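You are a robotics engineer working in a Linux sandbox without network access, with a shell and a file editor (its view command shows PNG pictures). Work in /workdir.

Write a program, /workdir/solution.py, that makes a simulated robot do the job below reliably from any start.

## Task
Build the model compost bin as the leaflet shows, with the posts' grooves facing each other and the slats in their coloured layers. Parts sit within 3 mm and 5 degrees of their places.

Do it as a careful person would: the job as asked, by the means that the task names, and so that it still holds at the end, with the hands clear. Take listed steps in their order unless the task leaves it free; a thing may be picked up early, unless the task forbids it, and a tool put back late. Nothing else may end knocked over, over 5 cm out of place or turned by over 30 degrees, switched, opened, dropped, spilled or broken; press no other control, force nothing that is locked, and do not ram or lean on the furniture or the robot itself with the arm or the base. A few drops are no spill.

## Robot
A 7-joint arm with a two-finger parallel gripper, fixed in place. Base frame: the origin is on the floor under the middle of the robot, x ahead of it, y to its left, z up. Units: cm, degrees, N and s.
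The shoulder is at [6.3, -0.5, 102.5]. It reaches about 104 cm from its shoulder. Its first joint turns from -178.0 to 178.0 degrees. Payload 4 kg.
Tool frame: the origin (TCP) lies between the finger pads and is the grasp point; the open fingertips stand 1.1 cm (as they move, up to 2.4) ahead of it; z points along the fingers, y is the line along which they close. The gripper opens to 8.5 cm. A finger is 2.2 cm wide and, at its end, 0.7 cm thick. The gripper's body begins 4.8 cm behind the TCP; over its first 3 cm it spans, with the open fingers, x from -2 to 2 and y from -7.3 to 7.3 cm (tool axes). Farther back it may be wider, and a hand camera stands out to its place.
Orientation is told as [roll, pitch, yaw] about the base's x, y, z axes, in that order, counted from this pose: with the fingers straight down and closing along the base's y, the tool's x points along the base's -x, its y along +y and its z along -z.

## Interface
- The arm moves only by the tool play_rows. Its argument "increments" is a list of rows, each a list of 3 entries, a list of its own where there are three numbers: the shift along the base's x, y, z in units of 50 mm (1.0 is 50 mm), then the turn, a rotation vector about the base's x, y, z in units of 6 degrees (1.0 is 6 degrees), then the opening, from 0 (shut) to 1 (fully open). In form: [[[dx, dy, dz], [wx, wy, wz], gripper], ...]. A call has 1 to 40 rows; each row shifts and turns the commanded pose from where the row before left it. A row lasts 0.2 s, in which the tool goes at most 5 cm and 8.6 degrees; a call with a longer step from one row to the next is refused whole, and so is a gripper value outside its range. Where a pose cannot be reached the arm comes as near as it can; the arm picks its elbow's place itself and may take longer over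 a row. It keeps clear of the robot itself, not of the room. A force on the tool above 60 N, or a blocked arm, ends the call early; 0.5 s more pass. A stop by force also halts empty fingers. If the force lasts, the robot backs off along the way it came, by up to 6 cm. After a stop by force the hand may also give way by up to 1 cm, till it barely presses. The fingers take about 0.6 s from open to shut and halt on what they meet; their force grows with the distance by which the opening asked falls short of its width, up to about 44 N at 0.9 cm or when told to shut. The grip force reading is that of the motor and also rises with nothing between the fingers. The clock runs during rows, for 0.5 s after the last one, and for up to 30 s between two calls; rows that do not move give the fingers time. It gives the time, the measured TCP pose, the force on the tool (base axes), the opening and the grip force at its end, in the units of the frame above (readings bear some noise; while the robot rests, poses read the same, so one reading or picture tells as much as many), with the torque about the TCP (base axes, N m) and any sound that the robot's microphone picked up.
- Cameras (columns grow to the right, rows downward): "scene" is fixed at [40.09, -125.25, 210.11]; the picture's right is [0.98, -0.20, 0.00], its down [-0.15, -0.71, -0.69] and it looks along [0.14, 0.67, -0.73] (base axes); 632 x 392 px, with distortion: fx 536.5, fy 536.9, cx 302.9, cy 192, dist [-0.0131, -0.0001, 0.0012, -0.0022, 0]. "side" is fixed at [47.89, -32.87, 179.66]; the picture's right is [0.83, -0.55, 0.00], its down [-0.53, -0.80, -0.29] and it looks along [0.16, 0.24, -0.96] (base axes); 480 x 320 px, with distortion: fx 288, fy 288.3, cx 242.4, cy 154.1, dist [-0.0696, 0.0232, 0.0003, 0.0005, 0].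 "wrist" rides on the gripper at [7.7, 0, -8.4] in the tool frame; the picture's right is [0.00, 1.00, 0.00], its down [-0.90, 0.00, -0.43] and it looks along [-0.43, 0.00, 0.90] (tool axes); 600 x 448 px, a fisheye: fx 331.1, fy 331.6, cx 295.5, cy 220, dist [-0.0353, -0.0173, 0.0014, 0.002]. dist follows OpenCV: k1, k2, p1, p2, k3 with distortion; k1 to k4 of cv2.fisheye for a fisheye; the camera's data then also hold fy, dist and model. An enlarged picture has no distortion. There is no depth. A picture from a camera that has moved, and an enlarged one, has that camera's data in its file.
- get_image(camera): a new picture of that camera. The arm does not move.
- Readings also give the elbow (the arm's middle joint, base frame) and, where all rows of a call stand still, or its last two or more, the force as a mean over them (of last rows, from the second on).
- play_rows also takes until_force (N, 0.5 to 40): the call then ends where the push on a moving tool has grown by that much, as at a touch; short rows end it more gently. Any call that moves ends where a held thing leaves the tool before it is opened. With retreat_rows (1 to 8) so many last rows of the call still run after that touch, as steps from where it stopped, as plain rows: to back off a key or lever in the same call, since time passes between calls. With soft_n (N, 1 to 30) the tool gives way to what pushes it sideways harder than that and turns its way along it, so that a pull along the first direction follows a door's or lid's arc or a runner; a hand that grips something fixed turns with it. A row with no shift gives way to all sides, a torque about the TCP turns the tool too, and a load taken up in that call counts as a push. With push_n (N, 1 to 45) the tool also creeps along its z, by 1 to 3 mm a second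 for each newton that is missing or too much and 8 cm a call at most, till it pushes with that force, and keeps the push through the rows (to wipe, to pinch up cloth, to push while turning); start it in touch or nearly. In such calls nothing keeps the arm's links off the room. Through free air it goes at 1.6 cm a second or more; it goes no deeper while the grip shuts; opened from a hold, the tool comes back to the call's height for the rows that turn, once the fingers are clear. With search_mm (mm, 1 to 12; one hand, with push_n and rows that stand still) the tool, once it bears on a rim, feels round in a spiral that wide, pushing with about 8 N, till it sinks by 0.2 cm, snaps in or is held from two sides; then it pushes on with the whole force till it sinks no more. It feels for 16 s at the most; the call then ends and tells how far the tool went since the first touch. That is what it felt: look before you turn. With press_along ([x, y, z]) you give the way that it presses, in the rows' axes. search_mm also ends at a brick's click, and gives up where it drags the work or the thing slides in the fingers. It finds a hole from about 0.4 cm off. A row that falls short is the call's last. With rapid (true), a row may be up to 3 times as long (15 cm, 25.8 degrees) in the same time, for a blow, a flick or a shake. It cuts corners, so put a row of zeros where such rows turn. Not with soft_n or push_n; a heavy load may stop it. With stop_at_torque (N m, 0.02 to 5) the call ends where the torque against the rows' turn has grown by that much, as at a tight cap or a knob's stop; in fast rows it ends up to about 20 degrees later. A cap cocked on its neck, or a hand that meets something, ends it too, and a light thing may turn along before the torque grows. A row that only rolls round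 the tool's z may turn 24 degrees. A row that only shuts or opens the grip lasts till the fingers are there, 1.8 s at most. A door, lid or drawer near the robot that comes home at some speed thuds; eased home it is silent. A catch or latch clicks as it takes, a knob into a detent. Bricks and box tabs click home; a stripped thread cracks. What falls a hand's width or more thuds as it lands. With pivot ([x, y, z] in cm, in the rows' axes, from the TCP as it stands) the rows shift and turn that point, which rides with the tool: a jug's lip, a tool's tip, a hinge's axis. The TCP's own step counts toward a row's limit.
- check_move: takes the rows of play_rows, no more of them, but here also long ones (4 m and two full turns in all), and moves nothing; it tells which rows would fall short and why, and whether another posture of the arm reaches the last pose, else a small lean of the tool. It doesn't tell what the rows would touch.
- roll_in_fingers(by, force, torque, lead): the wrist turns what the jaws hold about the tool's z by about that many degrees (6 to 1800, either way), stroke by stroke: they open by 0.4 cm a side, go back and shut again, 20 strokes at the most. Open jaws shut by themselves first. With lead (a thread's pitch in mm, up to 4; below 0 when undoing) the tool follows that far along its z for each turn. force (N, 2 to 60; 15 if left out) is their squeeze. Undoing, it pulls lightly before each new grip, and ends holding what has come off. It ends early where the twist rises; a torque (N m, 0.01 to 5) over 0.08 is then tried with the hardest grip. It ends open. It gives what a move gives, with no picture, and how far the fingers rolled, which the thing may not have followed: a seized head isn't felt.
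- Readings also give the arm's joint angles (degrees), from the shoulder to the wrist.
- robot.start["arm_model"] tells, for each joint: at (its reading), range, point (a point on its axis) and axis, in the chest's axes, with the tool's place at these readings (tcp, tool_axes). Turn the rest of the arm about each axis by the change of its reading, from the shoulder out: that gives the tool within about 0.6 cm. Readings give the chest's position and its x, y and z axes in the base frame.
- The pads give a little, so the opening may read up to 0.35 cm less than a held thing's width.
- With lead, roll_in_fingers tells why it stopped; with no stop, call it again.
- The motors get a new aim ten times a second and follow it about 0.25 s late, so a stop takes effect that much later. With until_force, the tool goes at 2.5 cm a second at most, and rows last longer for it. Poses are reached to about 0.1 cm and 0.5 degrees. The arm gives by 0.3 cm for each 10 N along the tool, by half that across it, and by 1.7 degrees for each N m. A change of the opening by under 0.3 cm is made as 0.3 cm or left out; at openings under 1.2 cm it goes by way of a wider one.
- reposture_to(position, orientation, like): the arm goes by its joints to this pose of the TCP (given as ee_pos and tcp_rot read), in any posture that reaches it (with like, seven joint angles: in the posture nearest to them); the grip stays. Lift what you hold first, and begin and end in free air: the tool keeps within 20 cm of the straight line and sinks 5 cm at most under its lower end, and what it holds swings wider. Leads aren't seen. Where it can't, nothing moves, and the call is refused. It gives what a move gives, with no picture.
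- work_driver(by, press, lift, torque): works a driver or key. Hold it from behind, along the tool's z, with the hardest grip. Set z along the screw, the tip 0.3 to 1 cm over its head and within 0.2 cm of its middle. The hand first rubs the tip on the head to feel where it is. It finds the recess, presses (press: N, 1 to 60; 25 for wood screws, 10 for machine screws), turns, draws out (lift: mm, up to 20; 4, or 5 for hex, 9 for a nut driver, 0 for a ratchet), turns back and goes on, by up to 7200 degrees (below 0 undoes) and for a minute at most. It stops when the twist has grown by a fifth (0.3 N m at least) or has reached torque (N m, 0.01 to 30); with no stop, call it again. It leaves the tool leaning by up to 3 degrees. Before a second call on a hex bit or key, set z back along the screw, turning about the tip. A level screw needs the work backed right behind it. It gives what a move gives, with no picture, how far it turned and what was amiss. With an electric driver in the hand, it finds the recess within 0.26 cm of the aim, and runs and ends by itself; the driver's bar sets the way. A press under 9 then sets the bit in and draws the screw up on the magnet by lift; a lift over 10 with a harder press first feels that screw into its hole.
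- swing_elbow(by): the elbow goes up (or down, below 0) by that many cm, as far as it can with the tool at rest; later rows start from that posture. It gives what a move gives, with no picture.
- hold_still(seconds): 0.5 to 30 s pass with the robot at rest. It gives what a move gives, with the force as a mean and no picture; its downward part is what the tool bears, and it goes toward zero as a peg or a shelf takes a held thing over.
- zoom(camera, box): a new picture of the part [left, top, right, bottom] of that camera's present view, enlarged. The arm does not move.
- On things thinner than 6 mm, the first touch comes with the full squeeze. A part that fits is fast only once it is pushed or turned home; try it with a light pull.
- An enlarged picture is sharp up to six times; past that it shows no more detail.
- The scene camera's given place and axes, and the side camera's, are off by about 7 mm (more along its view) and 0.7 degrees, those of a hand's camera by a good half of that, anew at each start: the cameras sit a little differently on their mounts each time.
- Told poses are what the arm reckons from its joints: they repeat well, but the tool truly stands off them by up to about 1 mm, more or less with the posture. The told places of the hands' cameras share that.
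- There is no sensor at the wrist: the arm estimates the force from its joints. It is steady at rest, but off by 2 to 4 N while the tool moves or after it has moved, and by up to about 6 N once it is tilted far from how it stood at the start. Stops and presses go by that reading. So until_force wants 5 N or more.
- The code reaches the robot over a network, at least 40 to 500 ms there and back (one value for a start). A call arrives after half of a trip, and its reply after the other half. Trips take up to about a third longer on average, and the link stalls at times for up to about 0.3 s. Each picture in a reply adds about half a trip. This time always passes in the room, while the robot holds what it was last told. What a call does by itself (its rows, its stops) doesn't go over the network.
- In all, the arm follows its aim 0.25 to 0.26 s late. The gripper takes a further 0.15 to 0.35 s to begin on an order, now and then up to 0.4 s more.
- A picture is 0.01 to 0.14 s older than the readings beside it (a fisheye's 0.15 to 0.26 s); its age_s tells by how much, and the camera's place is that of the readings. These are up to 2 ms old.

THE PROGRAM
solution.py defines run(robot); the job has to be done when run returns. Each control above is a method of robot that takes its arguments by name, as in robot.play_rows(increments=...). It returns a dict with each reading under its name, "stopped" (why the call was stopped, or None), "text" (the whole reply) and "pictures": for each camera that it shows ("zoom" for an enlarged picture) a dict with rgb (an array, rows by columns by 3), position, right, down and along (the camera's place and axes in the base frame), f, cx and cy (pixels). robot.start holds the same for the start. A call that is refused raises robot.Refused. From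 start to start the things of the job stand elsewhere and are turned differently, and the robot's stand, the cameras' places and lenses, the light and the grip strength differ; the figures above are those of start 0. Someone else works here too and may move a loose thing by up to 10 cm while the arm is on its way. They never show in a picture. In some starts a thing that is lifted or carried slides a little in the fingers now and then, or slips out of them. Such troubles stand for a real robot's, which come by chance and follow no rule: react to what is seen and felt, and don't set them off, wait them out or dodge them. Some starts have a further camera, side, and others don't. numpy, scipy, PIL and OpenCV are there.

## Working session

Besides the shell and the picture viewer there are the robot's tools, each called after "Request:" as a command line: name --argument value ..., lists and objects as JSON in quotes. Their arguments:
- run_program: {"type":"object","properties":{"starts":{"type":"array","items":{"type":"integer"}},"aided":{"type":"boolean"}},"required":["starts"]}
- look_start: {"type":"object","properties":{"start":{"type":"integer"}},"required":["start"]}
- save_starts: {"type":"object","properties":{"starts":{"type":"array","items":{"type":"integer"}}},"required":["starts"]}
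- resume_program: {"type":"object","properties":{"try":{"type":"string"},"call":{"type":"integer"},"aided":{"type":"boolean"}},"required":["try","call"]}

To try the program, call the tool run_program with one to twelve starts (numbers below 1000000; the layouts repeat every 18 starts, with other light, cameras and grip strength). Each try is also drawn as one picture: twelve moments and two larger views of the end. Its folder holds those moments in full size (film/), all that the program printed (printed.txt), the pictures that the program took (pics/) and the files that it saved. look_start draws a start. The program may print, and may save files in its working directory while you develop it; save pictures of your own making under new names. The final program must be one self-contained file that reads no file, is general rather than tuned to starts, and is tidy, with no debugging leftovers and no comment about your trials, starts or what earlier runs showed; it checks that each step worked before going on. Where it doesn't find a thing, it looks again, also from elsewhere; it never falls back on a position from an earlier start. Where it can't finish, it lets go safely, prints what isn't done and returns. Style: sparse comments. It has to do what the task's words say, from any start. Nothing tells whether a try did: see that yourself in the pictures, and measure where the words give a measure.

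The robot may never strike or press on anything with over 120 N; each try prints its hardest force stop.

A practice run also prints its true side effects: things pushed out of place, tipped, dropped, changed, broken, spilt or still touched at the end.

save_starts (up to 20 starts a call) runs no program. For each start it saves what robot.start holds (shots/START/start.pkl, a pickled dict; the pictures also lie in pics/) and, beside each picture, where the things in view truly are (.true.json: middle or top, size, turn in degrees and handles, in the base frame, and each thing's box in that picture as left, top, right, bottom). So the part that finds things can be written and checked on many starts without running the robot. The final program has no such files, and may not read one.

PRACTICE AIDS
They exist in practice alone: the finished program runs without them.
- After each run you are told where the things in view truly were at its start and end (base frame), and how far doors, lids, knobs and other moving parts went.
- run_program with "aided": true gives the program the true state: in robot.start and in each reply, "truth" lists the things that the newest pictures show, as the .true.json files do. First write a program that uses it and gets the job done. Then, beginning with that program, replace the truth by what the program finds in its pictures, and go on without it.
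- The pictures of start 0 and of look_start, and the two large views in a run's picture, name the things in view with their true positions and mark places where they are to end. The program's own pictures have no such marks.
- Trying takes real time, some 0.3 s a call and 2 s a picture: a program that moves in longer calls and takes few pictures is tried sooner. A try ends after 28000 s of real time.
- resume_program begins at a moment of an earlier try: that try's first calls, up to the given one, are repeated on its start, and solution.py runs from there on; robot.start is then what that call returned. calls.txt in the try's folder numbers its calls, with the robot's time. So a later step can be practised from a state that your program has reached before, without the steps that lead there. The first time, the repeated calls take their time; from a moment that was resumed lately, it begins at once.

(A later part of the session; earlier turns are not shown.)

```bash
cd /workdir && cat src/g_job.py
```

```text
# ---------------------------------------------------------------- choosing the next move

STAGES = [[('post', k) for k in range(4)], [('tube',)], *[[('slat', k, layer) for k in range(4)] for layer in range(3)],
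          [('lid',)], [('thermometer',)]]
LIFT = {'post': 2.5, 'tube': 2.5, 'slat': 3.8, 'lid': 2.5, 'thermometer': 2.5}
LYING = {'post': ry(90), 'tube': ry(90), 'slat': rx(90), 'lid': rz(0), 'thermometer': ry(90 - REST_TILT)}
REGRASP, HARD, DEAD_END, ANY_COST = 8.0, 24.0, 45.0, 80.0


class Site:
    """Where a part goes: the landmarks that fix the place, how deep the part sinks in, and the cost from there on."""

    def __init__(self, goal, depth=0.0, landmarks=(), key=None, settled=None):
        self.goal, self.depth, self.landmarks, self.key, self.settled, self.cost = goal, depth, landmarks, key, settled or goal, 0.0

    def goals(self, kind):
        return self.goal() @ (yaws(4) if kind == 'post' and not self.key else TWINS[kind])


def upright_at(point, heading):
    return pose(point, rz(heading))


def recess(kind, T, depth, key=None, posture=np.eye(4)):
    mouth = Part(kind, T)
    return Site(lambda: upright_at(mouth.T[:3, 3] - depth * UP, bearing(mouth.T[:3, 0])) @ posture, depth, [mouth], key)


def resting(shape, axes):
    """The pose with these axes that has the shape on the ground, its middle over the origin."""
    T = turned(axes) @ pose(-shape.middle)
    return raised(T, -carry(T, shape.skin)[:, 2].min())


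def reach_of(part):
    return norm((part.middle - SHOULDER)[:2])


def handled(part):
    """The pose to take a part in: a far slat is tipped towards the robot within the play of its slot."""
    away = carry(inv(part.T), SHOULDER)[1]
    if part.kind != 'slat' or not part.upright or abs(away) < 69:
        return part.T
    return part.T @ pose(0.55 * UP, rx(-4 * np.sign(away))) @ pose(-0.55 * UP)


def label(key):
    return '%s slat' % COLOURS[key[2]] if key[0] == 'slat' else key[0]


class Planner(Finder):
    def __init__(self, robot):
        super().__init__(robot)
        self.failed_grasps, self.rescues = [], 3

    def site(self, key):
        kind, base = key[0], self.base.T
        level = base[2, 3]
        if kind == 'post':
            a, b = CORNERS[key[1]]
            return recess('socket', base @ pose([PITCH * a, PITCH * b, 0], rz(90 * key[1])), SOCKET_DEPTH, key)
        if kind == 'tube':
            return recess('hole', base, SOCKET_DEPTH, key)
        if kind == 'slat':
            posts = [self.built['post', k % 4] for k in (key[1], key[1] + 1)]

            def in_grooves():
                a, b = carry(posts[0].T, [0.8, 0, POST_H]), carry(posts[1].T, [0, 0.8, POST_H])
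                return upright_at([*(a + b)[:2] / 2, level + SLAT_H * key[2]], bearing(b - a))

            return Site(in_grooves, POST_H - SOCKET_DEPTH - SLAT_H * key[2], posts, key)
        tube = self.built['tube',]
        height, depth = (POST_H, TUBE_H - POST_H) if kind == 'lid' else (TUBE_H, STEM_L)
        return Site(lambda: upright_at([*carry(tube.T, TUBE_H * UP)[:2], level - SOCKET_DEPTH + height], bearing(base[:3, 0])),
                    depth, [tube], key)

    def to_do(self):
        return [key for keys in STAGES for key in keys if key not in self.built]

    def open_sites(self):
        keys = next((keys for keys in STAGES if any(k not in self.built for k in keys)), [])
        return [self.site(k) for k in keys if k not in self.built]

    def adopt(self):
        """Counts the loose parts that sit in their places as built."""
        for site, part in itertools.product(self.open_sites(), self.loose):
            if part.name == label(site.key) and part in self.loose and site.key not in self.built:
                goal = site.goal()
                off = Solids(placed(goal, part.shape.solids)).distances(part.skin).min(0).max()
                if off < 0.4 and (part.kind != 'post' or norm(difference(goal, part.T)[1]) < 5):
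                    log('  adopted', site.key, '%.2f' % off, np.r_[difference(nearest(site.goals(part.kind), part.T), part.T)])  #DBG
                    self.loose.remove(part)
                    self.built[site.key] = part
                    return self.adopt()

    def things(self, part):
        return [s for p in self.parts() if p is not part and p.kind not in FLAT for s in p.solids()]

    def room_for(self, part, axes):
        """The part's pose with these axes on the roomiest free place, if there is any."""
        holes = [s for r in self.recesses() for s in r.solids(0.6)] if part.kind == 'thermometer' else []
        things, T, found = Solids(self.things(part) + holes), resting(part.shape, axes), []
        for flat in self.flats()[part.kind not in ('post', 'tube'):]:
            for step in itertools.product(np.linspace(-0.8, 0.8, 9), np.linspace(-0.8, 0.8, 9), [0]):
                place = carry(flat.T, step * flat.shape.solids[0][1])
                points = carry(shifted(T, place), part.shape.skin)
                room = things.gap(points, 8.0) if over(flat, points, -0.2).all() else 0
                if room > 1.0:
                    found.append((self.hazard(place) + strain(pose(place + 5 * UP, attitude(0))) - room / 2, place))
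        return shifted(T, min(found, key=lambda f: f[0])[1]) if found else None

    def empty_recesses(self, part):
        things = Solids(self.things(part))
        return [r for r in self.recesses() if r.kind == RECESSES[part.kind] and things.gap(r.skin + UP) > 0.8]

    def rests(self, part):
        """Sites to put a part down and take it anew, each list a step further from the bin."""
        if part.kind in RECESSES:
            empty = sorted(self.empty_recesses(part), key=lambda r: abs(reach_of(r) - 52))
            yield [recess(r.kind, r.T, SLOT_DEPTH) for r in empty[:4]]
            if part.kind == 'slat':
                yield [recess(r.kind, r.T, SLOT_DEPTH, None, resting(part.shape, ry(-90))) for r in empty]
        sites = []
        for heading in range(0, {'slat': 180, 'lid': 90}.get(part.kind, 360), 30):
            T = self.room_for(part, rz(heading) @ LYING[part.kind])
            if T is not None:
                sites.append(Site(lambda T=T: T))
                if part.kind == 'thermometer' and part.T[2, 2] < -0.5:
                    tip_up = T @ pose(-DIAL_R * T[2, :3] * [1, 1, 0]) @ turned(ry(REST_TILT + 10)) @ pose(DIAL_R * T[2, :3] * [1, 1, 0])
                    tip_up = raised(tip_up, carry(T, part.shape.skin)[:, 2].min() - carry(tip_up, part.shape.skin)[:, 2].min())
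                    sites.append(Site(lambda T=tip_up: T, settled=lambda T=T: T))
        yield sites

    def clearance(self, part, T):
        """How far a part must rise from T to come free."""
        world, points = self.world(part), carry(T, part.shape.skin)
        return next((h for h in np.arange(LIFT[part.kind], 12, 0.5) if world.gap(points + h * UP) > 0.1), LIFT[part.kind])

    def transfer(self, part, T, sites, bound):
        """Cost, grasp, goal and site of the cheapest move of a part from T, or as it is held."""
        options = [(goal, site) for site in sites if site.cost < bound for goal in site.goals(part.kind)]
        if not options:
            return None
        world, grasps = self.world(part), GRASPS[part.kind]
        if T is None:
            grasps, lift, around = Grasp(inv(self.grip)[None], [self.arm.width], np.zeros(1)), 0, None
        else:
            lift, around = self.clearance(part, T), world.plus(placed(T, part.shape.solids))
            for failed in self.failed_grasps:
                unlike = norm((T @ grasps.G - failed) * [3, 3, 3, 0.5], axis=(1, 2))
                grasps = grasps._replace(cost=grasps.cost + 6 * np.exp(-unlike ** 2))
        best = best_transfer(T, lift, grasps, [goal for goal, _ in options], [site.cost for _, site in options],
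                             sites[0].depth, around, world, bound)
        return best and (*best[:2], *options[best[2]])

    def journey(self, part, T, sites, direct=True):
        """The first move of the cheapest way to one of the sites, with as many rests as it takes."""
        levels = [sites]
        best = self.transfer(part, T, sites, ANY_COST) if direct else None
        rests = self.rests(part)
        while not best or best[0] > REGRASP * len(levels):
            level = next(rests, None)
            if level is None:
                break
            for rest in level:
                onward = DEAD_END
                for later in levels:
                    onward = (self.transfer(part, rest.settled(), later, onward) or [onward])[0]
                rest.cost = REGRASP + onward
            levels.append(level)
            best = self.transfer(part, T, level, best[0] if best else ANY_COST) or best
        return best

    def make_room(self, stuck):
        """A move that takes a neighbouring slat away from a part that the hand cannot get at."""
        def distance(thing):
            return Solids(thing.solids()).gap(stuck.skin, 30.0)

        slats = [p for p in self.loose if p.kind == 'slat' and p.upright and p is not stuck and distance(p) < 9]
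        for slat in sorted(slats, key=distance):
            sites = []
            for r in self.empty_recesses(slat):
                if distance(r) > distance(slat) + 3:
                    sites.append(recess(r.kind, r.T, SLOT_DEPTH))
                    sites[-1].cost = 40 / distance(r)
            move = self.transfer(slat, handled(slat), sites, ANY_COST)
            if move:
                return slat, move
        return None

    def rescue(self):
        """A move that gets the thermometer out of a corner that the finished bin would close."""
        part = next((p for p in self.loose if p.kind == 'thermometer'), None)
        if not part or not self.rescues or any(key[0] == 'slat' for key in self.built):
            return None
        loose, built, rests = self.loose, self.built, next(self.rests(part))
        self.loose, self.built = [part], dict(built)
        for key in self.to_do()[:-1]:
            self.built[key] = Part(key[0], self.site(key).goal())
        easy = (self.journey(part, part.T, self.open_sites()) or [HARD])[0] < HARD
        for rest in [] if easy else rests:
            rest.cost = (self.transfer(part, rest.settled(), self.open_sites(), HARD) or [HARD])[0]
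        self.loose, self.built = loose, built
        move = None if easy else self.transfer(part, part.T, rests, ANY_COST)
        self.rescues -= bool(move)
        return move and (part, move)

    def plan(self):
        """The part to move next and its move; fallen parts go first, then the hardest to reach."""
        sites = self.open_sites()
        parts = sorted((p for p in self.loose if p.name == label(sites[0].key)), key=lambda p: (p.upright, -reach_of(p)))
        if not parts:
            self.unsure = True
            raise Trouble('no %s is in view' % label(sites[0].key))
        for part in parts:
            move = self.journey(part, handled(part), sites)
            if move:
                return part, move
        plan = self.make_room(parts[0])
        if not plan:
            self.lose(parts[0])
            raise Trouble('the hand cannot get at the %s' % parts[0].name)
        return plan


# ---------------------------------------------------------------- picking and placing

# The points of each part that enter first, and how far they may be off.
LEADING = {'post': (rectangle(1.2, 1.2, 0), 0.08), 'tube': ([[0, 0, 0]], 0.08), 'lid': ([[0, 0, 0]], 0.12),
           'slat': (rectangle(6.35, 0.3, 0), 0.18), 'thermometer': ([[0, 0, -STEM_L]], 0.25)}
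PROBES = [(0, 0), (0, 0), (1, 0), (-1, 0), (0, 0.7), (0, -0.7), (2, 0), (-2, 0)]
MAX_SETBACKS, MAX_IDLE_STEPS = 5, 24


class Job(Planner):
    def pick(self, part, grasp):
        """Returns False, with the hand empty, if the part has to be planned for again."""
        arm = self.arm
        arm.set_opening(grasp.width + PLAY)
        if self.inspect(handled(part) @ grasp.G, [part]) > 1.0:
            return False
        seen_from, at = arm.tool, handled(part) @ grasp.G
        self.travel(backed(at, BACK_OFF))
        if norm(difference(seen_from, arm.tool)[0]) > 4:
            known, change = part.T, self.measure(part)
            if change is None or change > 0.6:
                self.lose(part)
                return False
            part.T = known

        def give_up(reason):
            arm.set_opening(grasp.width + PLAY)
            self.held = None
            self.failed_grasps.append(at)
            self.lose(part)
            arm.move(backed(arm.aim, BACK_OFF), pace=1.5)
            raise Trouble(reason % part.name)

        to_the_floor = 0.22 if grasp.width in (SLAT_H, 2 * STEM_R) else 0.0
        if not arm.follow([raised(at, -to_the_floor)], 0.5, until_force=12):
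            give_up('the hand met something on the way to the %s')
        arm.set_opening(0)
        log('  closed', arm.width, arm.reply['finger_force'], arm.force, np.r_[difference(at, arm.tool)])  #DBG
        if not max(0.1, grasp.width - 0.45) < arm.width < grasp.width + 0.25:
            give_up('the fingers missed the %s')
        self.held, self.grip, arm.loaded = part, pose(carry(inv(arm.tool), at[:3, 3]) * [1, 0, 1]) @ inv(grasp.G), True
        way_out = self.clearance(part, part.T) * (handled(part)[:3, 2] if part.upright else UP)
        if not arm.follow([shifted(arm.aim, way_out)], 0.5, until_force=25):
            give_up('the %s did not come up with the hand')
        return True

    def lower(self, goal, depth):
        """Feels the held part in through the mouth and down; returns how high over its seat it stopped."""
        arm, middle = self.arm, self.held.shape.middle
        sag = arm.tool[2, 3] - arm.aim[2, 3]

        def height(tool):
            return (carry(tool @ self.grip, middle) - carry(goal, middle))[2]

        for level in [*np.arange(depth - 0.45, 0.5, -1.6), -0.25]:
            free = arm.follow([raised(arm.aim, level - height(arm.aim) - sag)], 0.3, until_force=14)
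            log('    h %.2f' % level, np.r_[difference(arm.aim, arm.tool)], arm.force, arm.reply['wrist_torque'])  #DBG
            if not free or height(arm.tool) - level > 0.22:
                break
        return height(arm.tool)

    def insert(self, site, goal):
        arm, part = self.arm, self.held
        points, play = LEADING[part.kind]
        if slant(goal[:3, 2]) > 5:
            points = part.shape.skin[carry(resting(part.shape, goal[:3, :3]), part.shape.skin)[:, 2] < 0.05]
        for probe in PROBES:
            if site.landmarks:
                self.inspect(raised(goal, site.depth) @ inv(self.grip), site.landmarks)
            else:
                self.travel(raised(goal, 3) @ inv(self.grip))
            self.measure_grip()
            goal = nearest(site.goals(part.kind), goal)
            above = raised(goal, site.depth + 0.8) @ inv(self.grip)
            above = shifted(above, rz(bearing(above[:3, 1]) - 90) @ [*probe, 0] * play)
            self.travel(above)
            if site.landmarks:
                arm.settle(above, carry(self.grip, points), 0.3 * play)
            short = self.lower(goal, site.depth)
            log('  lowered to %.2f' % short, probe)  #DBG
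            if short < np.clip(0.4 * site.depth, 0.5, 0.9):
                return goal
            arm.follow([raised(arm.aim, above[2, 3] + 1.0 - arm.aim[2, 3])], 0.6)
        raise Trouble('the %s does not go in' % part.name)

    def release(self, T, rise):
        arm = self.arm
        arm.follow([raised(arm.aim, max(0.0, arm.tool[2, 3] - arm.aim[2, 3] - 0.05))])
        self.held.T, self.held = T, None
        arm.set_opening(arm.width + 1.0)
        arm.move(raised(arm.aim, rise), pace=1.5)

    def place(self, goal, site):
        """Puts the held part in a site, and looks at how it sits."""
        part = self.held
        part.hints = [part.T, goal]
        goal = self.insert(site, goal)
        tool = self.arm.tool
        self.release(site.settled() @ inv(site.goal()) @ goal, max(4.0, site.depth + 1.5) if part.kind == 'slat' else 4.0)
        if site.key:
            self.inspect(tool, [part], fitted=True)
            self.adopt()
        if part in self.loose:
            self.lose(part)

    def let_go(self):
        """Lowers the held part till it touches, and opens the hand."""
        arm, part = self.arm, self.held
        low = carry(arm.aim, self.load())[:, 2].min()
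        arm.follow([raised(arm.aim, TABLE - 0.3 - low)], 0.5, until_force=8)
        self.release(arm.tool @ self.grip, 4.0)
        self.lose(part)

    def put_down(self, anywhere):
        part = self.held
        move = None if anywhere else self.journey(part, None, self.open_sites(), False)
        note_move(self, part, move)  #DBG
        if move:
            return self.place(*move[2:])
        T = self.room_for(part, (self.arm.tool @ self.grip)[:3, :3])
        if T is not None:
            self.travel(raised(T, 3) @ inv(self.grip))
        self.let_go()

    def withdraw(self):
        """Raises the hand clear, and finds out whether it still holds its part."""
        arm, part = self.arm, self.held
        arm.loaded = False
        arm.follow([arm.aim] * 3)
        if part and arm.width < 0.1:
            part.hints, part.T, self.held = [part.T] + part.hints[-1:], arm.tool @ self.grip, None
            self.lose(part)
        if self.held:
            arm.loaded = True
            arm.follow([raised(arm.aim, self.clearance(part, arm.tool @ self.grip))], 0.6, until_force=25)
        else:
            above = lifted(arm.aim, arm.aim[2, 3] + TABLE + 20 - carry(arm.aim, self.body())[:, 2].min())
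            arm.follow([raised(arm.aim, 2.0)] + ([] if above is None else [above]), 2.0, until_force=25)

    def step(self):
        self.refresh()
        self.adopt()
        save_state(self)  #DBG
        if self.open_sites():
            part, move = self.rescue() or self.plan()
            note_move(self, part, move)  #DBG
            if self.pick(part, move[1]):
                self.place(*move[2:])

    def build(self):
        """Works through the leaflet; returns why it gave up, if it did."""
        setbacks, idle, least, reason = 0, 0, len(self.to_do()), 'no headway'
        restore(self)  #DBG
        while self.to_do() and setbacks <= MAX_SETBACKS and idle <= MAX_IDLE_STEPS:
            try:
                if setbacks:
                    self.withdraw()
                if self.held:
                    self.put_down(setbacks > 2)
                else:
                    self.step()
                setbacks = 0
            except (Trouble, self.robot.Refused) as trouble:
                log('TROUBLE', trouble, 't', self.arm.reply['time_s'], 'call', DBG['calls'], self.arm.tool[:3, 3])  #DBG
                print('trouble:', trouble)  #DBG
                setbacks, reason = setbacks + 1, trouble
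            idle, least = (0, len(self.to_do())) if len(self.to_do()) < least else (idle + 1, least)
        return reason

    def finish(self):
        for action in (self.withdraw, lambda: self.held and self.let_go(), self.withdraw):
            with contextlib.suppress(Trouble, self.robot.Refused):
                action()


def run(robot):
    robot = start_log(robot)  #DBG
    job = Job(robot)
    try:  #DBG
        reason = job.build()
        job.finish()
    finally:  #DBG
        end_log(job)  #DBG
    if job.to_do():
        print('Not done (%s): %s' % (reason, ', '.join(map(label, job.to_do()))))
```

```bash
cd /workdir && cat src/a_geom.py src/d_arm.py
```

```text
"""Builds the model compost bin. Units: cm, degrees, N."""
import contextlib
import itertools
from collections import namedtuple

import cv2
import numpy as np
from scipy import ndimage, optimize, sparse
from scipy.sparse.csgraph import dijkstra
from scipy.spatial.transform import Rotation

norm, inv = np.linalg.norm, np.linalg.inv
UP = np.array([0.0, 0.0, 1.0])


# ---------------------------------------------------------------- geometry

def spin(vector):
    return cv2.Rodrigues(np.radians(np.array(vector, float)))[0]


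def rx(angle):
    return spin([angle, 0, 0])


def ry(angle):
    return spin([0, angle, 0])


def rz(angle):
    return spin([0, 0, angle])


def pose(place=(0, 0, 0), axes=np.eye(3)):
    T = np.eye(4)
    T[:3, :3], T[:3, 3] = axes, place
    return T


def turned(axes):
    return pose(axes=axes)


def shifted(T, by):
    return pose(by) @ T


def raised(T, by):
    return shifted(T, by * UP)


def carry(T, points):
    return np.asarray(points, float) @ T[:3, :3].T + T[:3, 3]


def nudged(T, step):
    return T @ pose(step[:3], spin(step[3:]))


def difference(A, B):
    """Shift and rotation vector that lead from pose A to pose B, in the base's axes."""
    return B[:3, 3] - A[:3, 3], Rotation.from_matrix(B[:3, :3] @ A[:3, :3].T).as_rotvec(degrees=True)


def nearest(poses, T):
    return min(poses, key=lambda S: norm(difference(S, T)[1]))


def between(A, B, share):
    shift, turn = difference(A, B)
    return pose(A[:3, 3] + share * shift, spin(share * turn) @ A[:3, :3])


def bearing(v):
    return np.degrees(np.arctan2(v[..., 1], v[..., 0]))


def slant(v):
    return np.degrees(np.arctan2(np.hypot(v[..., 0], v[..., 1]), v[..., 2]))


def unit(v):
    return v / norm(v, axis=-1, keepdims=True)


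def block(x, y, z):
    low, high = np.array([x, y, z], float).T
    return pose((low + high) / 2), (high - low) / 2, False


def rod(radius, z):
    return pose([0, 0, (z[0] + z[1]) / 2]), np.array([radius, radius, (z[1] - z[0]) / 2]), True


def placed(T, solids, grow=0.0):
    return [(T @ S, half + grow, is_round) for S, half, is_round in solids]


class Solids:
    """A set of boxes and cylinders."""

    def __init__(self, solids):
        self.solids = list(solids)
        frames = np.array([s[0] for s in solids])
        self.axes, self.centre = frames[:, :3, :3], frames[:, None, :3, 3]
        self.half = np.array([s[1] for s in solids])[:, None]
        self.round = np.array([s[2] for s in solids])

    def plus(self, solids):
        return Solids(self.solids + solids)

    def distances(self, points, which=slice(None)):
        q = np.abs((points - self.centre[which]) @ self.axes[which])
        r = self.round[which]
        q[r, :, 0] = np.hypot(q[r, :, 0], q[r, :, 1])
        q -= self.half[which]
        q[r, :, 1] = -np.inf
        return norm(np.maximum(q, 0), axis=2) + np.minimum(q.max(2), 0)

    def gap(self, points, enough=3.0):
        """Least distance of the points from the solids, up to `enough`."""
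        extent = (np.abs(self.axes) * self.half).sum(2) + enough
        centre = self.centre[:, 0]
        points = points[points[:, 2] < (centre + extent)[:, 2].max()]
        if not len(points):
            return enough
        near = ((centre - extent < points.max(0)) & (centre + extent > points.min(0))).all(1)
        return min(enough, self.distances(points, near).min()) if near.any() else enough

    def hit(self, origins, ways):
        """How far along each way, in its own lengths, the first solid lies."""
        origins, ways = np.broadcast_arrays(origins, ways)
        if len(ways) > 3000:
            return np.concatenate([self.hit(origins[k:k + 3000], ways[k:k + 3000]) for k in range(0, len(ways), 3000)])
        o, d = (origins - self.centre) @ self.axes, ways @ self.axes + 1e-12
        first, second = (-self.half - o) / d, (self.half - o) / d
        enter, leave = np.minimum(first, second), np.maximum(first, second)
        r = self.round
        a, b = (d[r, :, :2] ** 2).sum(2), (d[r, :, :2] * o[r, :, :2]).sum(2)
        root = b * b - a * ((o[r, :, :2] ** 2).sum(2) - self.half[r, :, 0] ** 2)
        root = np.where(root > 0, np.sqrt(np.abs(root)), -1.0)
        enter[r, :, 0], leave[r, :, 0] = (-b - root) / a, (-b + root) / a
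        enter = np.maximum(enter.max(2), 0)
        return np.where(enter < leave.min(2), enter, np.inf).min(0)

    def hide(self, eye, points):
        return self.hit(eye, points - eye) < 1


def strokes(corners, piece, closed=True):
    """Short line segments along a polygon, leaving out its corners."""
    corners = np.array(corners, float)
    out = []
    for a, b in list(zip(corners, np.roll(corners, -1, 0)))[:None if closed else -1]:
        length = norm(b - a)
        rim = min(0.15, 0.12 * piece / length + 0.03 / length)
        p = a + np.linspace(rim, 1 - rim, max(1, round(length / piece)) + 1)[:, None] * (b - a)
        out.append(np.stack([p[:-1], p[1:]], 1))
    return np.concatenate(out)


def rectangle(a, b, z, x=0.0, y=0.0):
    return [[x + a, y + b, z], [x - a, y + b, z], [x - a, y - b, z], [x + a, y - b, z]]


def ring(radius, z, n=24):
    a = np.arange(n + 1) * 2 * np.pi / n
    radius *= 1 + (np.pi / n) ** 2 / 3
    p = np.stack([radius * np.cos(a), radius * np.sin(a), np.full(n + 1, z)], 1)
    return np.stack([p[:-1], p[1:]], 1)


def prism(outline, z0, z1, piece):
    xy = np.array(outline, float)[:, :2]
    ends = [strokes(np.c_[xy, np.full(len(xy), z)], piece) for z in (z0, z1)]
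    return ends + [strokes([[*p, z0], [*p, z1]], 2 * piece, False) for p in xy]


def skin(solids, spacing):
    """Points on the surfaces of solids."""
    out = []
    for S, half, is_round in solids:
        ticks = [np.linspace(-h, h, int(np.ceil(2 * h / spacing)) + 1) for h in half]
        if is_round:
            p = np.concatenate([ring(half[0], z, max(6, int(7 * half[0] / spacing)))[:, 0] for z in ticks[2]])
        else:
            p = np.array(list(itertools.product(*ticks)))
            p = p[(np.abs(p) > half - 1e-6).any(1)]
        out.append(carry(S, p))
    return np.concatenate(out)


def patches(solid, count=450):
    """Points on a solid, and their normals scaled by the area that each stands for."""
    S, half, is_round = solid
    cells = np.maximum(2, np.round(half * np.sqrt(count / 2 / (half @ np.roll(half, 1))))).astype(int)
    ticks = [((np.arange(n) + 0.5) / n * 2 - 1) * h for n, h in zip(cells, half)]
    points, normals = [], []
    for axis, side in itertools.product(range(3), (-1, 1)):
        p = np.array(list(itertools.product(*[[side * half[k]] if k == axis else ticks[k] for k in range(3)])))
        normal = np.tile(side * np.eye(3)[axis], (len(p), 1))
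        if is_round:
            p[:, :2] *= (np.abs(p[:, :2]).max(1) / (norm(p[:, :2], axis=1) + 1e-9))[:, None]
            normal = np.pi / 4 * (normal if axis == 2 else unit(p * [1, 1, 0]))
        points.append(carry(S, p))
        normals.append(normal * 4 * half.prod() / half[axis] / len(p))
    return np.concatenate(points), np.concatenate(normals)


class Shape:
    def __init__(self, solids, lines, core=None):
        self.solids, self.lines = solids, np.concatenate(lines)
        self.core = Solids(placed(np.eye(4), core or solids, -0.012))
        self.skin = skin(solids, 0.8)
        self.middle = (self.skin.min(0) + self.skin.max(0)) / 2
        self.points, self.normals = patches(solids[0])

    def facets(self, T, eye):
        """Surface points in pose T, and the area that each shows to an eye."""
        points = carry(T, self.points)
        return points, np.maximum(0, (self.normals @ T[:3, :3].T * unit(eye - points)).sum(1))

    def edges(self, eye):
        """The edge segments that an eye (in the shape's frame) sees."""
        lines = [self.lines]
        for S, (radius, _, h), is_round in self.solids:
            if is_round and norm(eye[:2]) > radius:
                for side in (1, -1):
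                    a = np.arctan2(eye[1], eye[0]) + side * np.arccos(radius / norm(eye[:2]))
                    p = S[:3, 3] + [radius * np.cos(a), radius * np.sin(a), 0]
                    lines.append(strokes([p - h * UP, p + h * UP], min(h, 1.1), False))
        lines = np.concatenate(lines)
        return lines[~self.core.hide(eye, lines.mean(1))]


# ---------------------------------------------------------------- the kit

TABLE = 74.0
BASE_H, SOCKET_DEPTH, SLOT_DEPTH, PITCH = 2.2, 1.5, 1.0, 7.0
POST_H, TUBE_H, SLAT_H, LID_H, COLLAR_H, BOARD_H = 11.1, 14.5, 3.2, 0.8, 2.0, 1.4
DIAL_R, DIAL_H, STEM_R, STEM_L, REST_TILT, BEVEL = 1.8, 1.2, 0.22, 7.0, 14.0, 0.15
COLOURS = ('brown', 'green', 'yellow')
CORNERS = [(-1, -1), (1, -1), (1, 1), (-1, 1)]
POST_SECTION = [(1.2, 1.2), (0.35, 1.2), (0.35, 0.6), (-0.35, 0.6), (-0.35, 1.2), (-1.2, 1.2), (-1.2, -1.2),
                (1.2, -1.2), (1.2, -0.35), (0.6, -0.35), (0.6, 0.35), (1.2, 0.35)]

SHAPES = {
    'base': Shape([block((-10, 10), (-10, 10), (-BASE_H, 0))],
                  [strokes(rectangle(10, 10, 0), 2.0), ring(1.15, 0, 12)]
                  + [strokes(rectangle(1.25, 1.25, 0, PITCH * a, PITCH * b), 0.8) for a, b in CORNERS]),
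    'post': Shape([block((-1.2, 1.2), (-1.2, 1.2), (0, POST_H))], prism(POST_SECTION, 0, POST_H, 0.45)),
    'tube': Shape([rod(1.1, (0, TUBE_H))], [ring(1.1, 0), ring(1.1, TUBE_H), ring(0.55, TUBE_H, 12)]),
    'slat': Shape([block((-6.35, 6.35), (-0.3, 0.3), (0, SLAT_H))],
                  [strokes([[-6.3, y, z], [6.3, y, z]], 1.2, False) for y in (-0.3, 0.3) for z in (BEVEL, SLAT_H - BEVEL)]
                  + [strokes([[x, y, 0.2], [x, y, SLAT_H - 0.2]], 1.0, False) for x in (-6.33, 6.33) for y in (-0.3, 0.3)]
                  + [strokes([[x, -0.22, z], [x, 0.22, z]], 0.11, False) for x in (-6.33, 6.33) for z in (0.04, SLAT_H - 0.04)],
                  [block((-6.33, 6.33), (-0.3, 0.3), (BEVEL, SLAT_H - BEVEL))]),
    'lid': Shape([block((-8.7, 8.7), (-8.7, 8.7), (0, LID_H)), rod(2.2, (LID_H, LID_H + COLLAR_H))],
                 [strokes(rectangle(8.7, 8.7, z), 1.2) for z in (0, LID_H)]
                 + [ring(2.2, LID_H + 0.02), ring(2.2, LID_H + COLLAR_H), ring(1.2, LID_H + COLLAR_H)]),
    'thermometer': Shape([rod(DIAL_R, (0, DIAL_H)), rod(STEM_R, (0.6 - STEM_L, 0))],
                         [ring(DIAL_R, 0), ring(DIAL_R, DIAL_H)]),
    'holder': Shape([rod(1.1, (0, 7.0))], [ring(1.1, 0.02), ring(1.1, 7.0), ring(0.32, 7.0, 8)]),
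    'socket': Shape([block((-1, 1), (-1, 1), (-1, -0.5))], [strokes(rectangle(1.25, 1.25, 0), 0.35)]),
    'hole': Shape([block((-0.5, 0.5), (-0.5, 0.5), (-1, -0.5))], [ring(1.15, 0)]),
    'slot': Shape([block((-6, 6), (-0.2, 0.2), (-1, -0.5))], [strokes(rectangle(6.4, 0.35, 0), 0.4)]),
}
SHAPES['rack'] = SHAPES['tray'] = Shape([block((-14.9, 14.9), (-15.2, 15.2), (-BOARD_H, 0))],
                                        [strokes(rectangle(14.9, 15.2, 0), 2.0)])


# ---------------------------------------------------------------- the arm

SHOULDER = np.array([6.0, 0.0, 102.48])
UPPER_ARM, FOREARM, HAND_LENGTH, FULL_OPENING = 42.07, 31.44, 30.95, 8.5
FINGERS_DOWN = np.diag([-1.0, 1.0, -1.0])


class Trouble(Exception):
    """A step did not go as planned."""


def attitude(heading, lean=0.0):
    """Tool axes with the camera's side towards `heading` and the fingers leaning that way."""
    return rz(heading + 180) @ FINGERS_DOWN @ ry(lean)


def joints_for(T):
    """Joint angles with the elbow straight above the arm; NaN for poses out of range."""
    def corner(a, b, opposite):
        return np.degrees(np.arccos(np.clip((a * a + b * b - opposite ** 2) / (2 * a * b), -1, 1)))

    w = T[..., :3, 3] - HAND_LENGTH * T[..., :3, 2] - SHOULDER
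    d, outward = norm(w, axis=-1), unit(w * [1, 1, 0])
    j2, j4 = slant(w) - corner(d, UPPER_ARM, FOREARM), 180 - corner(UPPER_ARM, FOREARM, d)
    pitch = np.radians(j2 + j4)[..., None]
    fore, across = np.sin(pitch) * outward + np.cos(pitch) * UP, np.cross(UP, outward)
    M = np.stack([np.cross(across, fore), across, fore], -2) @ T[..., :3, :3] * [-1, -1, 1]
    j5, j6, j7 = -bearing(M[..., 2]), slant(M[..., 2]), -bearing(M[..., 2, :] * [-1, 1, 0])
    valid = (36 < d) & (d < 73) & (w[..., 0] > 10) & (np.abs(j5) < 90) & (15 < j6) & (j6 < 113) & (np.abs(j7) < 168)
    return np.where(valid[..., None], np.stack([bearing(w), j2, 0 * d, j4, j5, j6, j7], -1), np.nan)


def tool_for(q):
    fore = rz(q[0]) @ ry(q[1] + q[3])
    R = fore @ rz(-q[4]) @ ry(q[5]) @ rz(180 - q[6])
    return pose(SHOULDER + UPPER_ARM * (rz(q[0]) @ ry(q[1]))[:, 2] + FOREARM * fore[:, 2] + HAND_LENGTH * R[:, 2], R)


def strain(T):
    """Cost of poses near the ends of the arm's range, infinite beyond them."""
    elbow, wrist, roll = np.moveaxis(joints_for(T)[..., [3, 5, 6]], -1, 0)
    excess = (32 - elbow) / 14, (np.abs(roll) - 140) / 25, (wrist - 100) / 10, (35 - wrist) / 15
    return np.where(np.isnan(elbow), np.inf, (np.maximum(0, excess) ** 2).sum(0))


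def fingertip(width):
    return np.sqrt(5.715 ** 2 - (width / 2 - 0.55) ** 2) - 3.29


def link(a, b, radius, half_x):
    a, b = np.array([0, *a]), np.array([0, *b])
    return pose((a + b) / 2, rx(bearing((b - a)[1:]))), np.array([half_x, norm(b - a) / 2 + 0.6 * radius, radius]), False


def hand_solids(width):
    y, z, k = width / 2, fingertip(width), width / FULL_OPENING
    knuckle = (5.6 + 1.0 * k, -6.5 - 2.0 * k)
    finger = [block((-1.1, 1.1), (y, y + 0.75), (z - 1.3, z)), block((-1.1, 1.1), (y, y + 1.4), (z - 4.0, z - 1.3)),
              link((y + 0.8, z - 4.7), (y + 2.5, z - 5.1), 0.75, 1.4), link((y + 2.5, z - 5.1), knuckle, 0.75, 1.35),
              link((1.3, -8.4), (y + 0.7, z - 5.3), 0.6, 1.95), link((3.0, -9.0), knuckle, 0.75, 1.35)]
    body = [block((-3.1, 3.1), (-4.2, 4.2), (-10.2, -7.8)), block((-5.35, -3), (-1.65, 1.65), (-12.1, -8.4)),
            rod(3.75, (-14.2, -10.2)), rod(4.7, (-31, -14.2)), block((3.3, 7.7), (-4.5, 4.5), (-16.3, -14.2))]
    return finger + placed(turned(rz(180)), finger) + body


# The camera itself, and the space between the knuckles that it sees through.
SEE_THROUGH = [(pose([8.2, 0, -9.95], ry(-25.5)), np.array([1.3, 1.6, 1.3]), False), block((-2, 2), (-2.3, 2.3), (-7.8, -4.8))]
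HAND_SKINS = {}


def hand_skin(width):
    key = round(width, 1)
    if key not in HAND_SKINS:
        solids = hand_solids(key) + SEE_THROUGH
        HAND_SKINS[key] = np.concatenate([skin([s], 0.7 if s[0][2, 3] > -7.5 else 1.5) for s in solids])
    return HAND_SKINS[key]


class Arm:
    """Moves the tool; `aim` is the commanded pose and `tool` the measured one."""

    def __init__(self, robot):
        self.robot = robot
        self.opening, self.loaded = FULL_OPENING, False
        self.read(robot.start)
        self.aim = self.tool

    def read(self, reply):
        R = Rotation.from_euler('xyz', reply['tcp_rot'], degrees=True).as_matrix()
        self.tool = pose(reply['ee_pos'], R @ FINGERS_DOWN)
        self.width, self.force = reply['grip_width'], np.array(reply['force'])
        self.joints, self.stopped = np.array(reply['joint angles']), reply['stopped']
        self.reply = reply  #DBG

    def check_hold(self):
        if self.loaded and (self.width < 0.1 or 'left the tool' in (self.stopped or '')):
            self.aim = self.tool
            raise Trouble('a part slipped out of the fingers')

    def follow(self, path, pace=4.0, **options):
        """Goes through the poses at `pace` cm a row; returns False if something stopped it."""
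        rows, grip = [], self.opening / FULL_OPENING
        for A, B in zip([self.aim] + path, path + path[-1:] * 2):
            shift, turn = difference(A, B)
            n = int(max(norm(shift) / pace, norm(turn) / np.clip(3 * pace, 3.6, 8))) + 1
            rows += [[(shift / n / 5).tolist(), (turn / n / 6).tolist(), grip]] * n
        rows.append([[0, 0, 0], [0, 0, 0], grip])
        for k in range(0, len(rows), 40):
            self.read(self.robot.play_rows(increments=rows[k:k + 40], **options))
            note_reply(self.reply)  #DBG
            self.check_hold()
            if self.stopped:
                self.aim = self.tool
                return False
        self.aim = path[-1]
        return True

    def move(self, *path, pace=4.0):
        """A move through free air."""
        for _ in range(3):
            if not self.follow(list(path), pace):
                raise Trouble('the arm was stopped: %s' % self.stopped)
            shift, turn = difference(self.aim, self.tool)
            if norm(shift) < 0.16 and norm(turn) < 0.8:
                return
            log('   off', shift, turn, self.joints)  #DBG
            self.aim, path = self.tool, path[-1:]
        if norm(shift) > 0.5 or norm(turn) > 2:
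            raise Trouble('the arm fell short of its goal')

    def settle(self, goal, points, tolerance):
        """Moves end a little off, by chance: steps aside and back till the points are over their marks."""
        wanted = carry(goal, points)
        for k in range(20):
            miss, limit = (carry(self.tool, points) - wanted) * [1, 1, 0], tolerance * (1 + k / 15)
            if norm(miss, axis=1).max() < limit:
                break
            if norm(miss - miss.mean(0), axis=1).max() > 0.7 * limit:
                aim = pose(self.aim[:3, 3], rz(0.3 * difference(self.tool, goal)[1][2]) @ self.aim[:3, :3])
                aside = pose(aim[:3, 3], rz((2.4 + k % 3 * 0.4) * (-1) ** k) @ aim[:3, :3])
            else:
                aim = shifted(self.aim, -0.4 * miss.mean(0))
                aside = shifted(aim, rz(137 * k) @ [0.5, 0, 0])
            if not self.follow([aside, aside, aim]):
                raise Trouble('the arm was stopped: %s' % self.stopped)
        log('   settled', k, '%.3f' % norm(miss, axis=1).max())  #DBG

    def set_opening(self, opening):
        self.opening, self.loaded = float(np.clip(opening, 0, FULL_OPENING)), False
        self.follow([self.aim] * 2)

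    def raise_elbow(self):
        if abs(self.joints[2]) > 28:
            log('   elbow', self.joints)  #DBG
            self.read(self.robot.swing_elbow(by=30))

    def reposture(self, T):
        angles = Rotation.from_matrix(T[:3, :3] @ FINGERS_DOWN).as_euler('xyz', degrees=True)
        self.read(self.robot.reposture_to(position=T[:3, 3].tolist(), orientation=angles.tolist(), like=joints_for(T).tolist()))
        self.aim = self.tool
```

```bash
cd /workdir && cat src/e_plan.py
```

```text
# ---------------------------------------------------------------- grasps and paths

class Part:
    """A thing in pose T; `hints` are poses to try first if it gets lost."""

    def __init__(self, kind, T, colour=None):
        self.kind, self.shape, self.T, self.colour, self.hints = kind, SHAPES[kind], T, colour, []
        self.name = '%s %s' % (colour, kind) if colour else kind
        self.material = colour or ('post' if kind == 'holder' else kind)

    def solids(self, grow=0.0):
        return placed(self.T, self.shape.solids, grow)

    @property
    def skin(self):
        return carry(self.T, self.shape.skin)

    @property
    def middle(self):
        return carry(self.T, self.shape.middle)

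    @property
    def upright(self):
        return slant(self.T[:3, 2]) < 8


def backed(T, by):
    return shifted(T, -by * T[:3, 2])


def about_middle(kind, turns):
    middle = SHAPES[kind].middle
    return np.array([pose(middle, R) @ pose(-middle) for R in turns])


def yaws(n):
    return np.array([turned(rz(360 * k / n)) for k in range(n)])


# Turns that bring each part onto itself.
TWINS = {'post': yaws(1), 'tube': yaws(24), 'lid': yaws(4), 'thermometer': yaws(24),
         'slat': about_middle('slat', [rz(0), rz(180), rx(180), ry(180)])}
# A tool pose in the frame of a part; the fields may be arrays.
Grasp = namedtuple('Grasp', 'G width cost')
PLAY, BACK_OFF = 1.4, 5.0


def family(width, headings, leans, contacts, frames=yaws(1)):
    """Grasps through contacts given as point, depth between the fingers and cost."""
    return [Grasp(F @ backed(pose(point, attitude(heading, lean)), fingertip(width) - depth), width, cost)
            for F in frames for heading in headings for lean in leans for point, depth, cost in contacts]


def grasps_of(kind):
    all_round = range(0, 360, 15)
    if kind in ('post', 'tube'):
        length, width, headings, step = (POST_H, 2.4, all_round[::6], 5) if kind == 'post' else (TUBE_H, 2.2, all_round, 10)
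        grasps = family(width, headings, range(-120, 121, step), [
            ([0, 0, length - down], depth, 0.4 * (3 - depth) + 0.2 * (down - 1.5))
            for down in (1.5, 4.5) for depth in (3.0, 1.0, 0.3, -0.3)])
    elif kind == 'slat':
        grasps = family(0.6, (0, 180), range(-65, 66, 5), [
            ([x, 0, SLAT_H - down], 1.0, (x / 2.5) ** 2 + 0.8 - down)
            for x in np.arange(-4, 4.1, 0.5) for down in (0.2, 0.5, 0.8)], TWINS[kind][::2])
        for lean in range(-70, 71, 5):
            grasps += family(SLAT_H, (0, 180), [lean], [
                ([x, 0, 1.1 * abs(np.sin(np.radians(lean))) - reach], 0.0, (x / 4) ** 2 + 1.5 - reach)
                for x in range(-4, 5, 2) for reach in (0.15, 0.7, 1.4)], TWINS[kind][::2] @ pose(SLAT_H / 2 * UP, rx(90)))
    elif kind == 'lid':
        grasps = family(4.4, all_round, range(-20, 21, 5), [([0, 0, LID_H + up], 1.0, up - 1.3) for up in (1.35, 1.55, 1.75)])
    else:
        stem_in_view = [*range(-48, 7, 6), *range(72, 121, 6)]
        grasps = family(2 * DIAL_R, all_round, stem_in_view, [([0, 0, z], 1.0, 2 * z - 1.2) for z in (0.6, 1.0, 1.3)])
        grasps += family(2 * STEM_R, all_round, range(82, 181, 7), [
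            ([0, 0, z], depth, 2 + 4 * (1 - depth) ** 2) for z in (-1.7, -2.4, -3.5, -4.7, -5.9) for depth in (0.0, 0.3, 0.8)])
    return Grasp(*map(np.array, zip(*grasps)))


GRASPS = {kind: grasps_of(kind) for kind in TWINS}


def effort(T, rise):
    """Cost of working in these tool poses and above them; the camera sees worse from below."""
    lean = 180 - slant(T[..., :3, 2])
    cost = (lean / 35) ** 2 * np.where(T[..., 2, 0] > -0.02, 1, 2.5) + 4 * np.log1p((T[..., 2, 1] / 0.3) ** 2)
    able = lean < 75
    cost[able] += strain(T[able]) + 0.5 * strain(raised(T[able], rise))
    return np.where(able, cost, np.inf)


def cramped(world, poses, width):
    gap = 0.6
    for T in poses:
        gap = world.gap(carry(T, hand_skin(width)), gap)
        if gap < 0.12:
            return np.inf
    return 3 * ((0.6 - gap) / 0.45) ** 2


def best_transfer(T, lift, grasps, goals, extras, drop, pick_world, place_world, bound):
    """Cost, grasp and goal's index of the cheapest way for a part from T to a goal. With T None it is already held."""
    costs = grasps.cost + (0 if T is None else effort(T @ grasps.G, lift))
    usable = np.flatnonzero(costs < bound)
    costs = costs[usable] + [effort(goal @ grasps.G[usable], drop + 1.5) + extra for goal, extra in zip(goals, extras)]
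    best, picks, tried = None, {}, 0
    for option in np.argsort(costs, None):
        cost, index, k = costs.flat[option], option // len(usable), usable[option % len(usable)]
        if cost >= bound or tried > 1500:
            break
        G, width = grasps.G[k], grasps.width[k]
        if k not in picks:
            picks[k] = 0 if T is None else cramped(
                pick_world, [backed(T @ G, d) for d in (0, 1, 2.5, BACK_OFF)] + [raised(T @ G, lift)], width + PLAY)
        cost += picks[k]
        if cost < bound:
            tried += 1
            cost += cramped(place_world, [raised(goals[index] @ G, h) for h in np.linspace(0, drop + 1, 5)], width + 0.8)
        if cost < bound:
            bound, best = cost, (cost, Grasp(G, width, 0.0), index)
    return best


def lifted(T, height):
    """The pose at a greater height, drawn towards the robot if it would be out of reach."""
    T = raised(T, max(0.0, height - T[2, 3]))
    inward = unit((SHOULDER - T[:3, 3]) * [1, 1, 0])
    return next((S for d in range(0, 16) for S in [shifted(T, d * inward)] if strain(S) < np.inf), None)


def line(*poses):
    out = []
    for A, B in zip(poses, poses[1:]):
        shift, turn = difference(A, B)
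        out += [between(A, B, s) for s in np.linspace(0, 1, int(max(norm(shift) / 1.5, norm(turn) / 4.5)) + 2)[1:]]
    return out


def clear(path, body, world, margin):
    return all(world.gap(carry(T, body), 2.0) >= margin for T in path)


def hop(start, goal, body, world, margin):
    """A direct way to a pose nearby."""
    shift, turn = difference(start, goal)
    if norm(shift[:2]) < 9 and norm(turn) < 35:
        for path in ([goal], [raised(start, max(0, shift[2])), raised(goal, max(0, -shift[2])), goal]):
            if clear(line(start, *path), body, world, margin) and strain(np.array(path)).max() < np.inf:
                return path
    return None


def high_route(start, goal, body, world, margin, ceiling):
    """Poses that lead the body (points in the tool's frame) over everything."""
    for extra in (0, 3, 6, 10):
        a, b = (lifted(T, ceiling + extra + T[2, 3] - carry(T, body)[:, 2].min()) for T in (start, goal))
        if a is None or b is None:
            continue
        qa, qb = joints_for(a), joints_for(b)
        n = int(max(norm(a[:3, 3] - b[:3, 3]) / 3.3, np.abs(qb - qa).max() / 5.5, norm(difference(a, b)[1]) / 6)) + 1
        swing = [tool_for(q) for q in np.linspace(qa, qb, n + 1)]
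        if clear(swing, body, world, 1.5) and clear(line(start, a) + line(b, goal), body, world, margin):
            return swing + [goal]
    return None


def cheapest_walk(cost, height, ends):
    """Lattice nodes (turn, x, y) of the cheapest way between two of them."""
    cost[:, [0, -1]] = cost[:, :, [0, -1]] = np.inf
    strides = np.array(cost.strides) // cost.itemsize
    steps = np.array([(1, 0, 0), (0, 1, 0), (0, 0, 1), (0, 1, 1), (0, 1, -1)])
    a = np.flatnonzero(cost < np.inf)[:, None].repeat(len(steps), 1)
    b = np.minimum(a + steps @ strides, cost.size - 1)
    weight = (norm(steps, axis=1) + np.abs(height.flat[a] - height.flat[b])) * (cost.flat[a] + cost.flat[b])
    edge = weight < np.inf
    first, last = ends @ strides
    onward = dijkstra(sparse.csr_matrix((weight[edge], (a[edge], b[edge])), (cost.size,) * 2), False, last, True)[1]
    walk = [first]
    while onward[walk[-1]] >= 0:
        walk.append(onward[walk[-1]])
    return np.unravel_index(walk, cost.shape) if walk[-1] == last else None


def low_route(start, goal, body, world, margin, load, hazard):
    """Poses that keep a load close over what it passes, and away from bad places to fall."""
    qa, qb = joints_for(start), joints_for(goal)
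    if np.isnan(qa + qb).any():
        return None
    n = int(max(np.abs(qb - qa)[4:].max(), norm(difference(start, goal)[1])) / 12) + 1
    ground = GROUND[::round(1 / CELL), ::round(1 / CELL)]
    origins = ground.reshape(-1, 3) + 200 * UP
    relief = 200 - Solids(placed(np.eye(4), world.solids, 1.8)).hit(origins, -UP).reshape(ground.shape[:2])
    ends = np.round([T[:2, 3] - ground[0, 0, :2] for T in (start, goal)]).astype(int)
    corner = np.maximum(ends.min(0) - 22, 0)
    xs, ys = (np.arange(a, b) for a, b in zip(corner, np.minimum(ends.max(0) + 23, relief.shape)))
    heights, costs = [], []
    for q in np.linspace(qa, qb, n + 1):
        R = tool_for(q)[:3, :3]
        points = body @ R.T
        points = points[np.argsort(points[:, 2])]
        cells, lowest = np.unique(np.round(points[:, :2]).astype(int), axis=0, return_index=True)
        heights.append(np.max([relief.take(xs + x, 0, mode='clip').take(ys + y, 1, mode='clip') - z
                               for (x, y), z in zip(cells, points[lowest, 2])], 0))
        T = np.tile(turned(R), (len(xs), len(ys), 1, 1))
        T[..., :3, 3] = ground[np.ix_(xs, ys)] + heights[-1][..., None] * UP
        fall = heights[-1] + (load @ R[2]).min() - TABLE
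        costs.append(1 + (fall / 5) ** 2 + hazard(T[..., :3, 3] + R @ load.mean(0)) + strain(T))
    walk = cheapest_walk(np.array(costs), np.array(heights), np.c_[[0, n], ends - corner])
    if walk is None:
        return None
    turn, x, y = ndimage.gaussian_filter1d(np.array(walk, float), 1.5, mode='nearest')
    z = ndimage.maximum_filter1d(np.array(heights)[walk], 5)
    places = np.c_[x, y, z] + [*corner + ground[0, 0, :2], 0]
    path = [pose(p, tool_for(qa + (qb - qa) * k / n)[:3, :3]) for p, k in zip(places[1:-1:2], turn[1:-1:2])]
    path = [raised(start, max(0, z[0] - start[2, 3])), *path, raised(goal, max(0, z[-1] - goal[2, 3])), goal]
    return path if clear(line(start, *path), body, world, min(margin, 0.7)) else None
```

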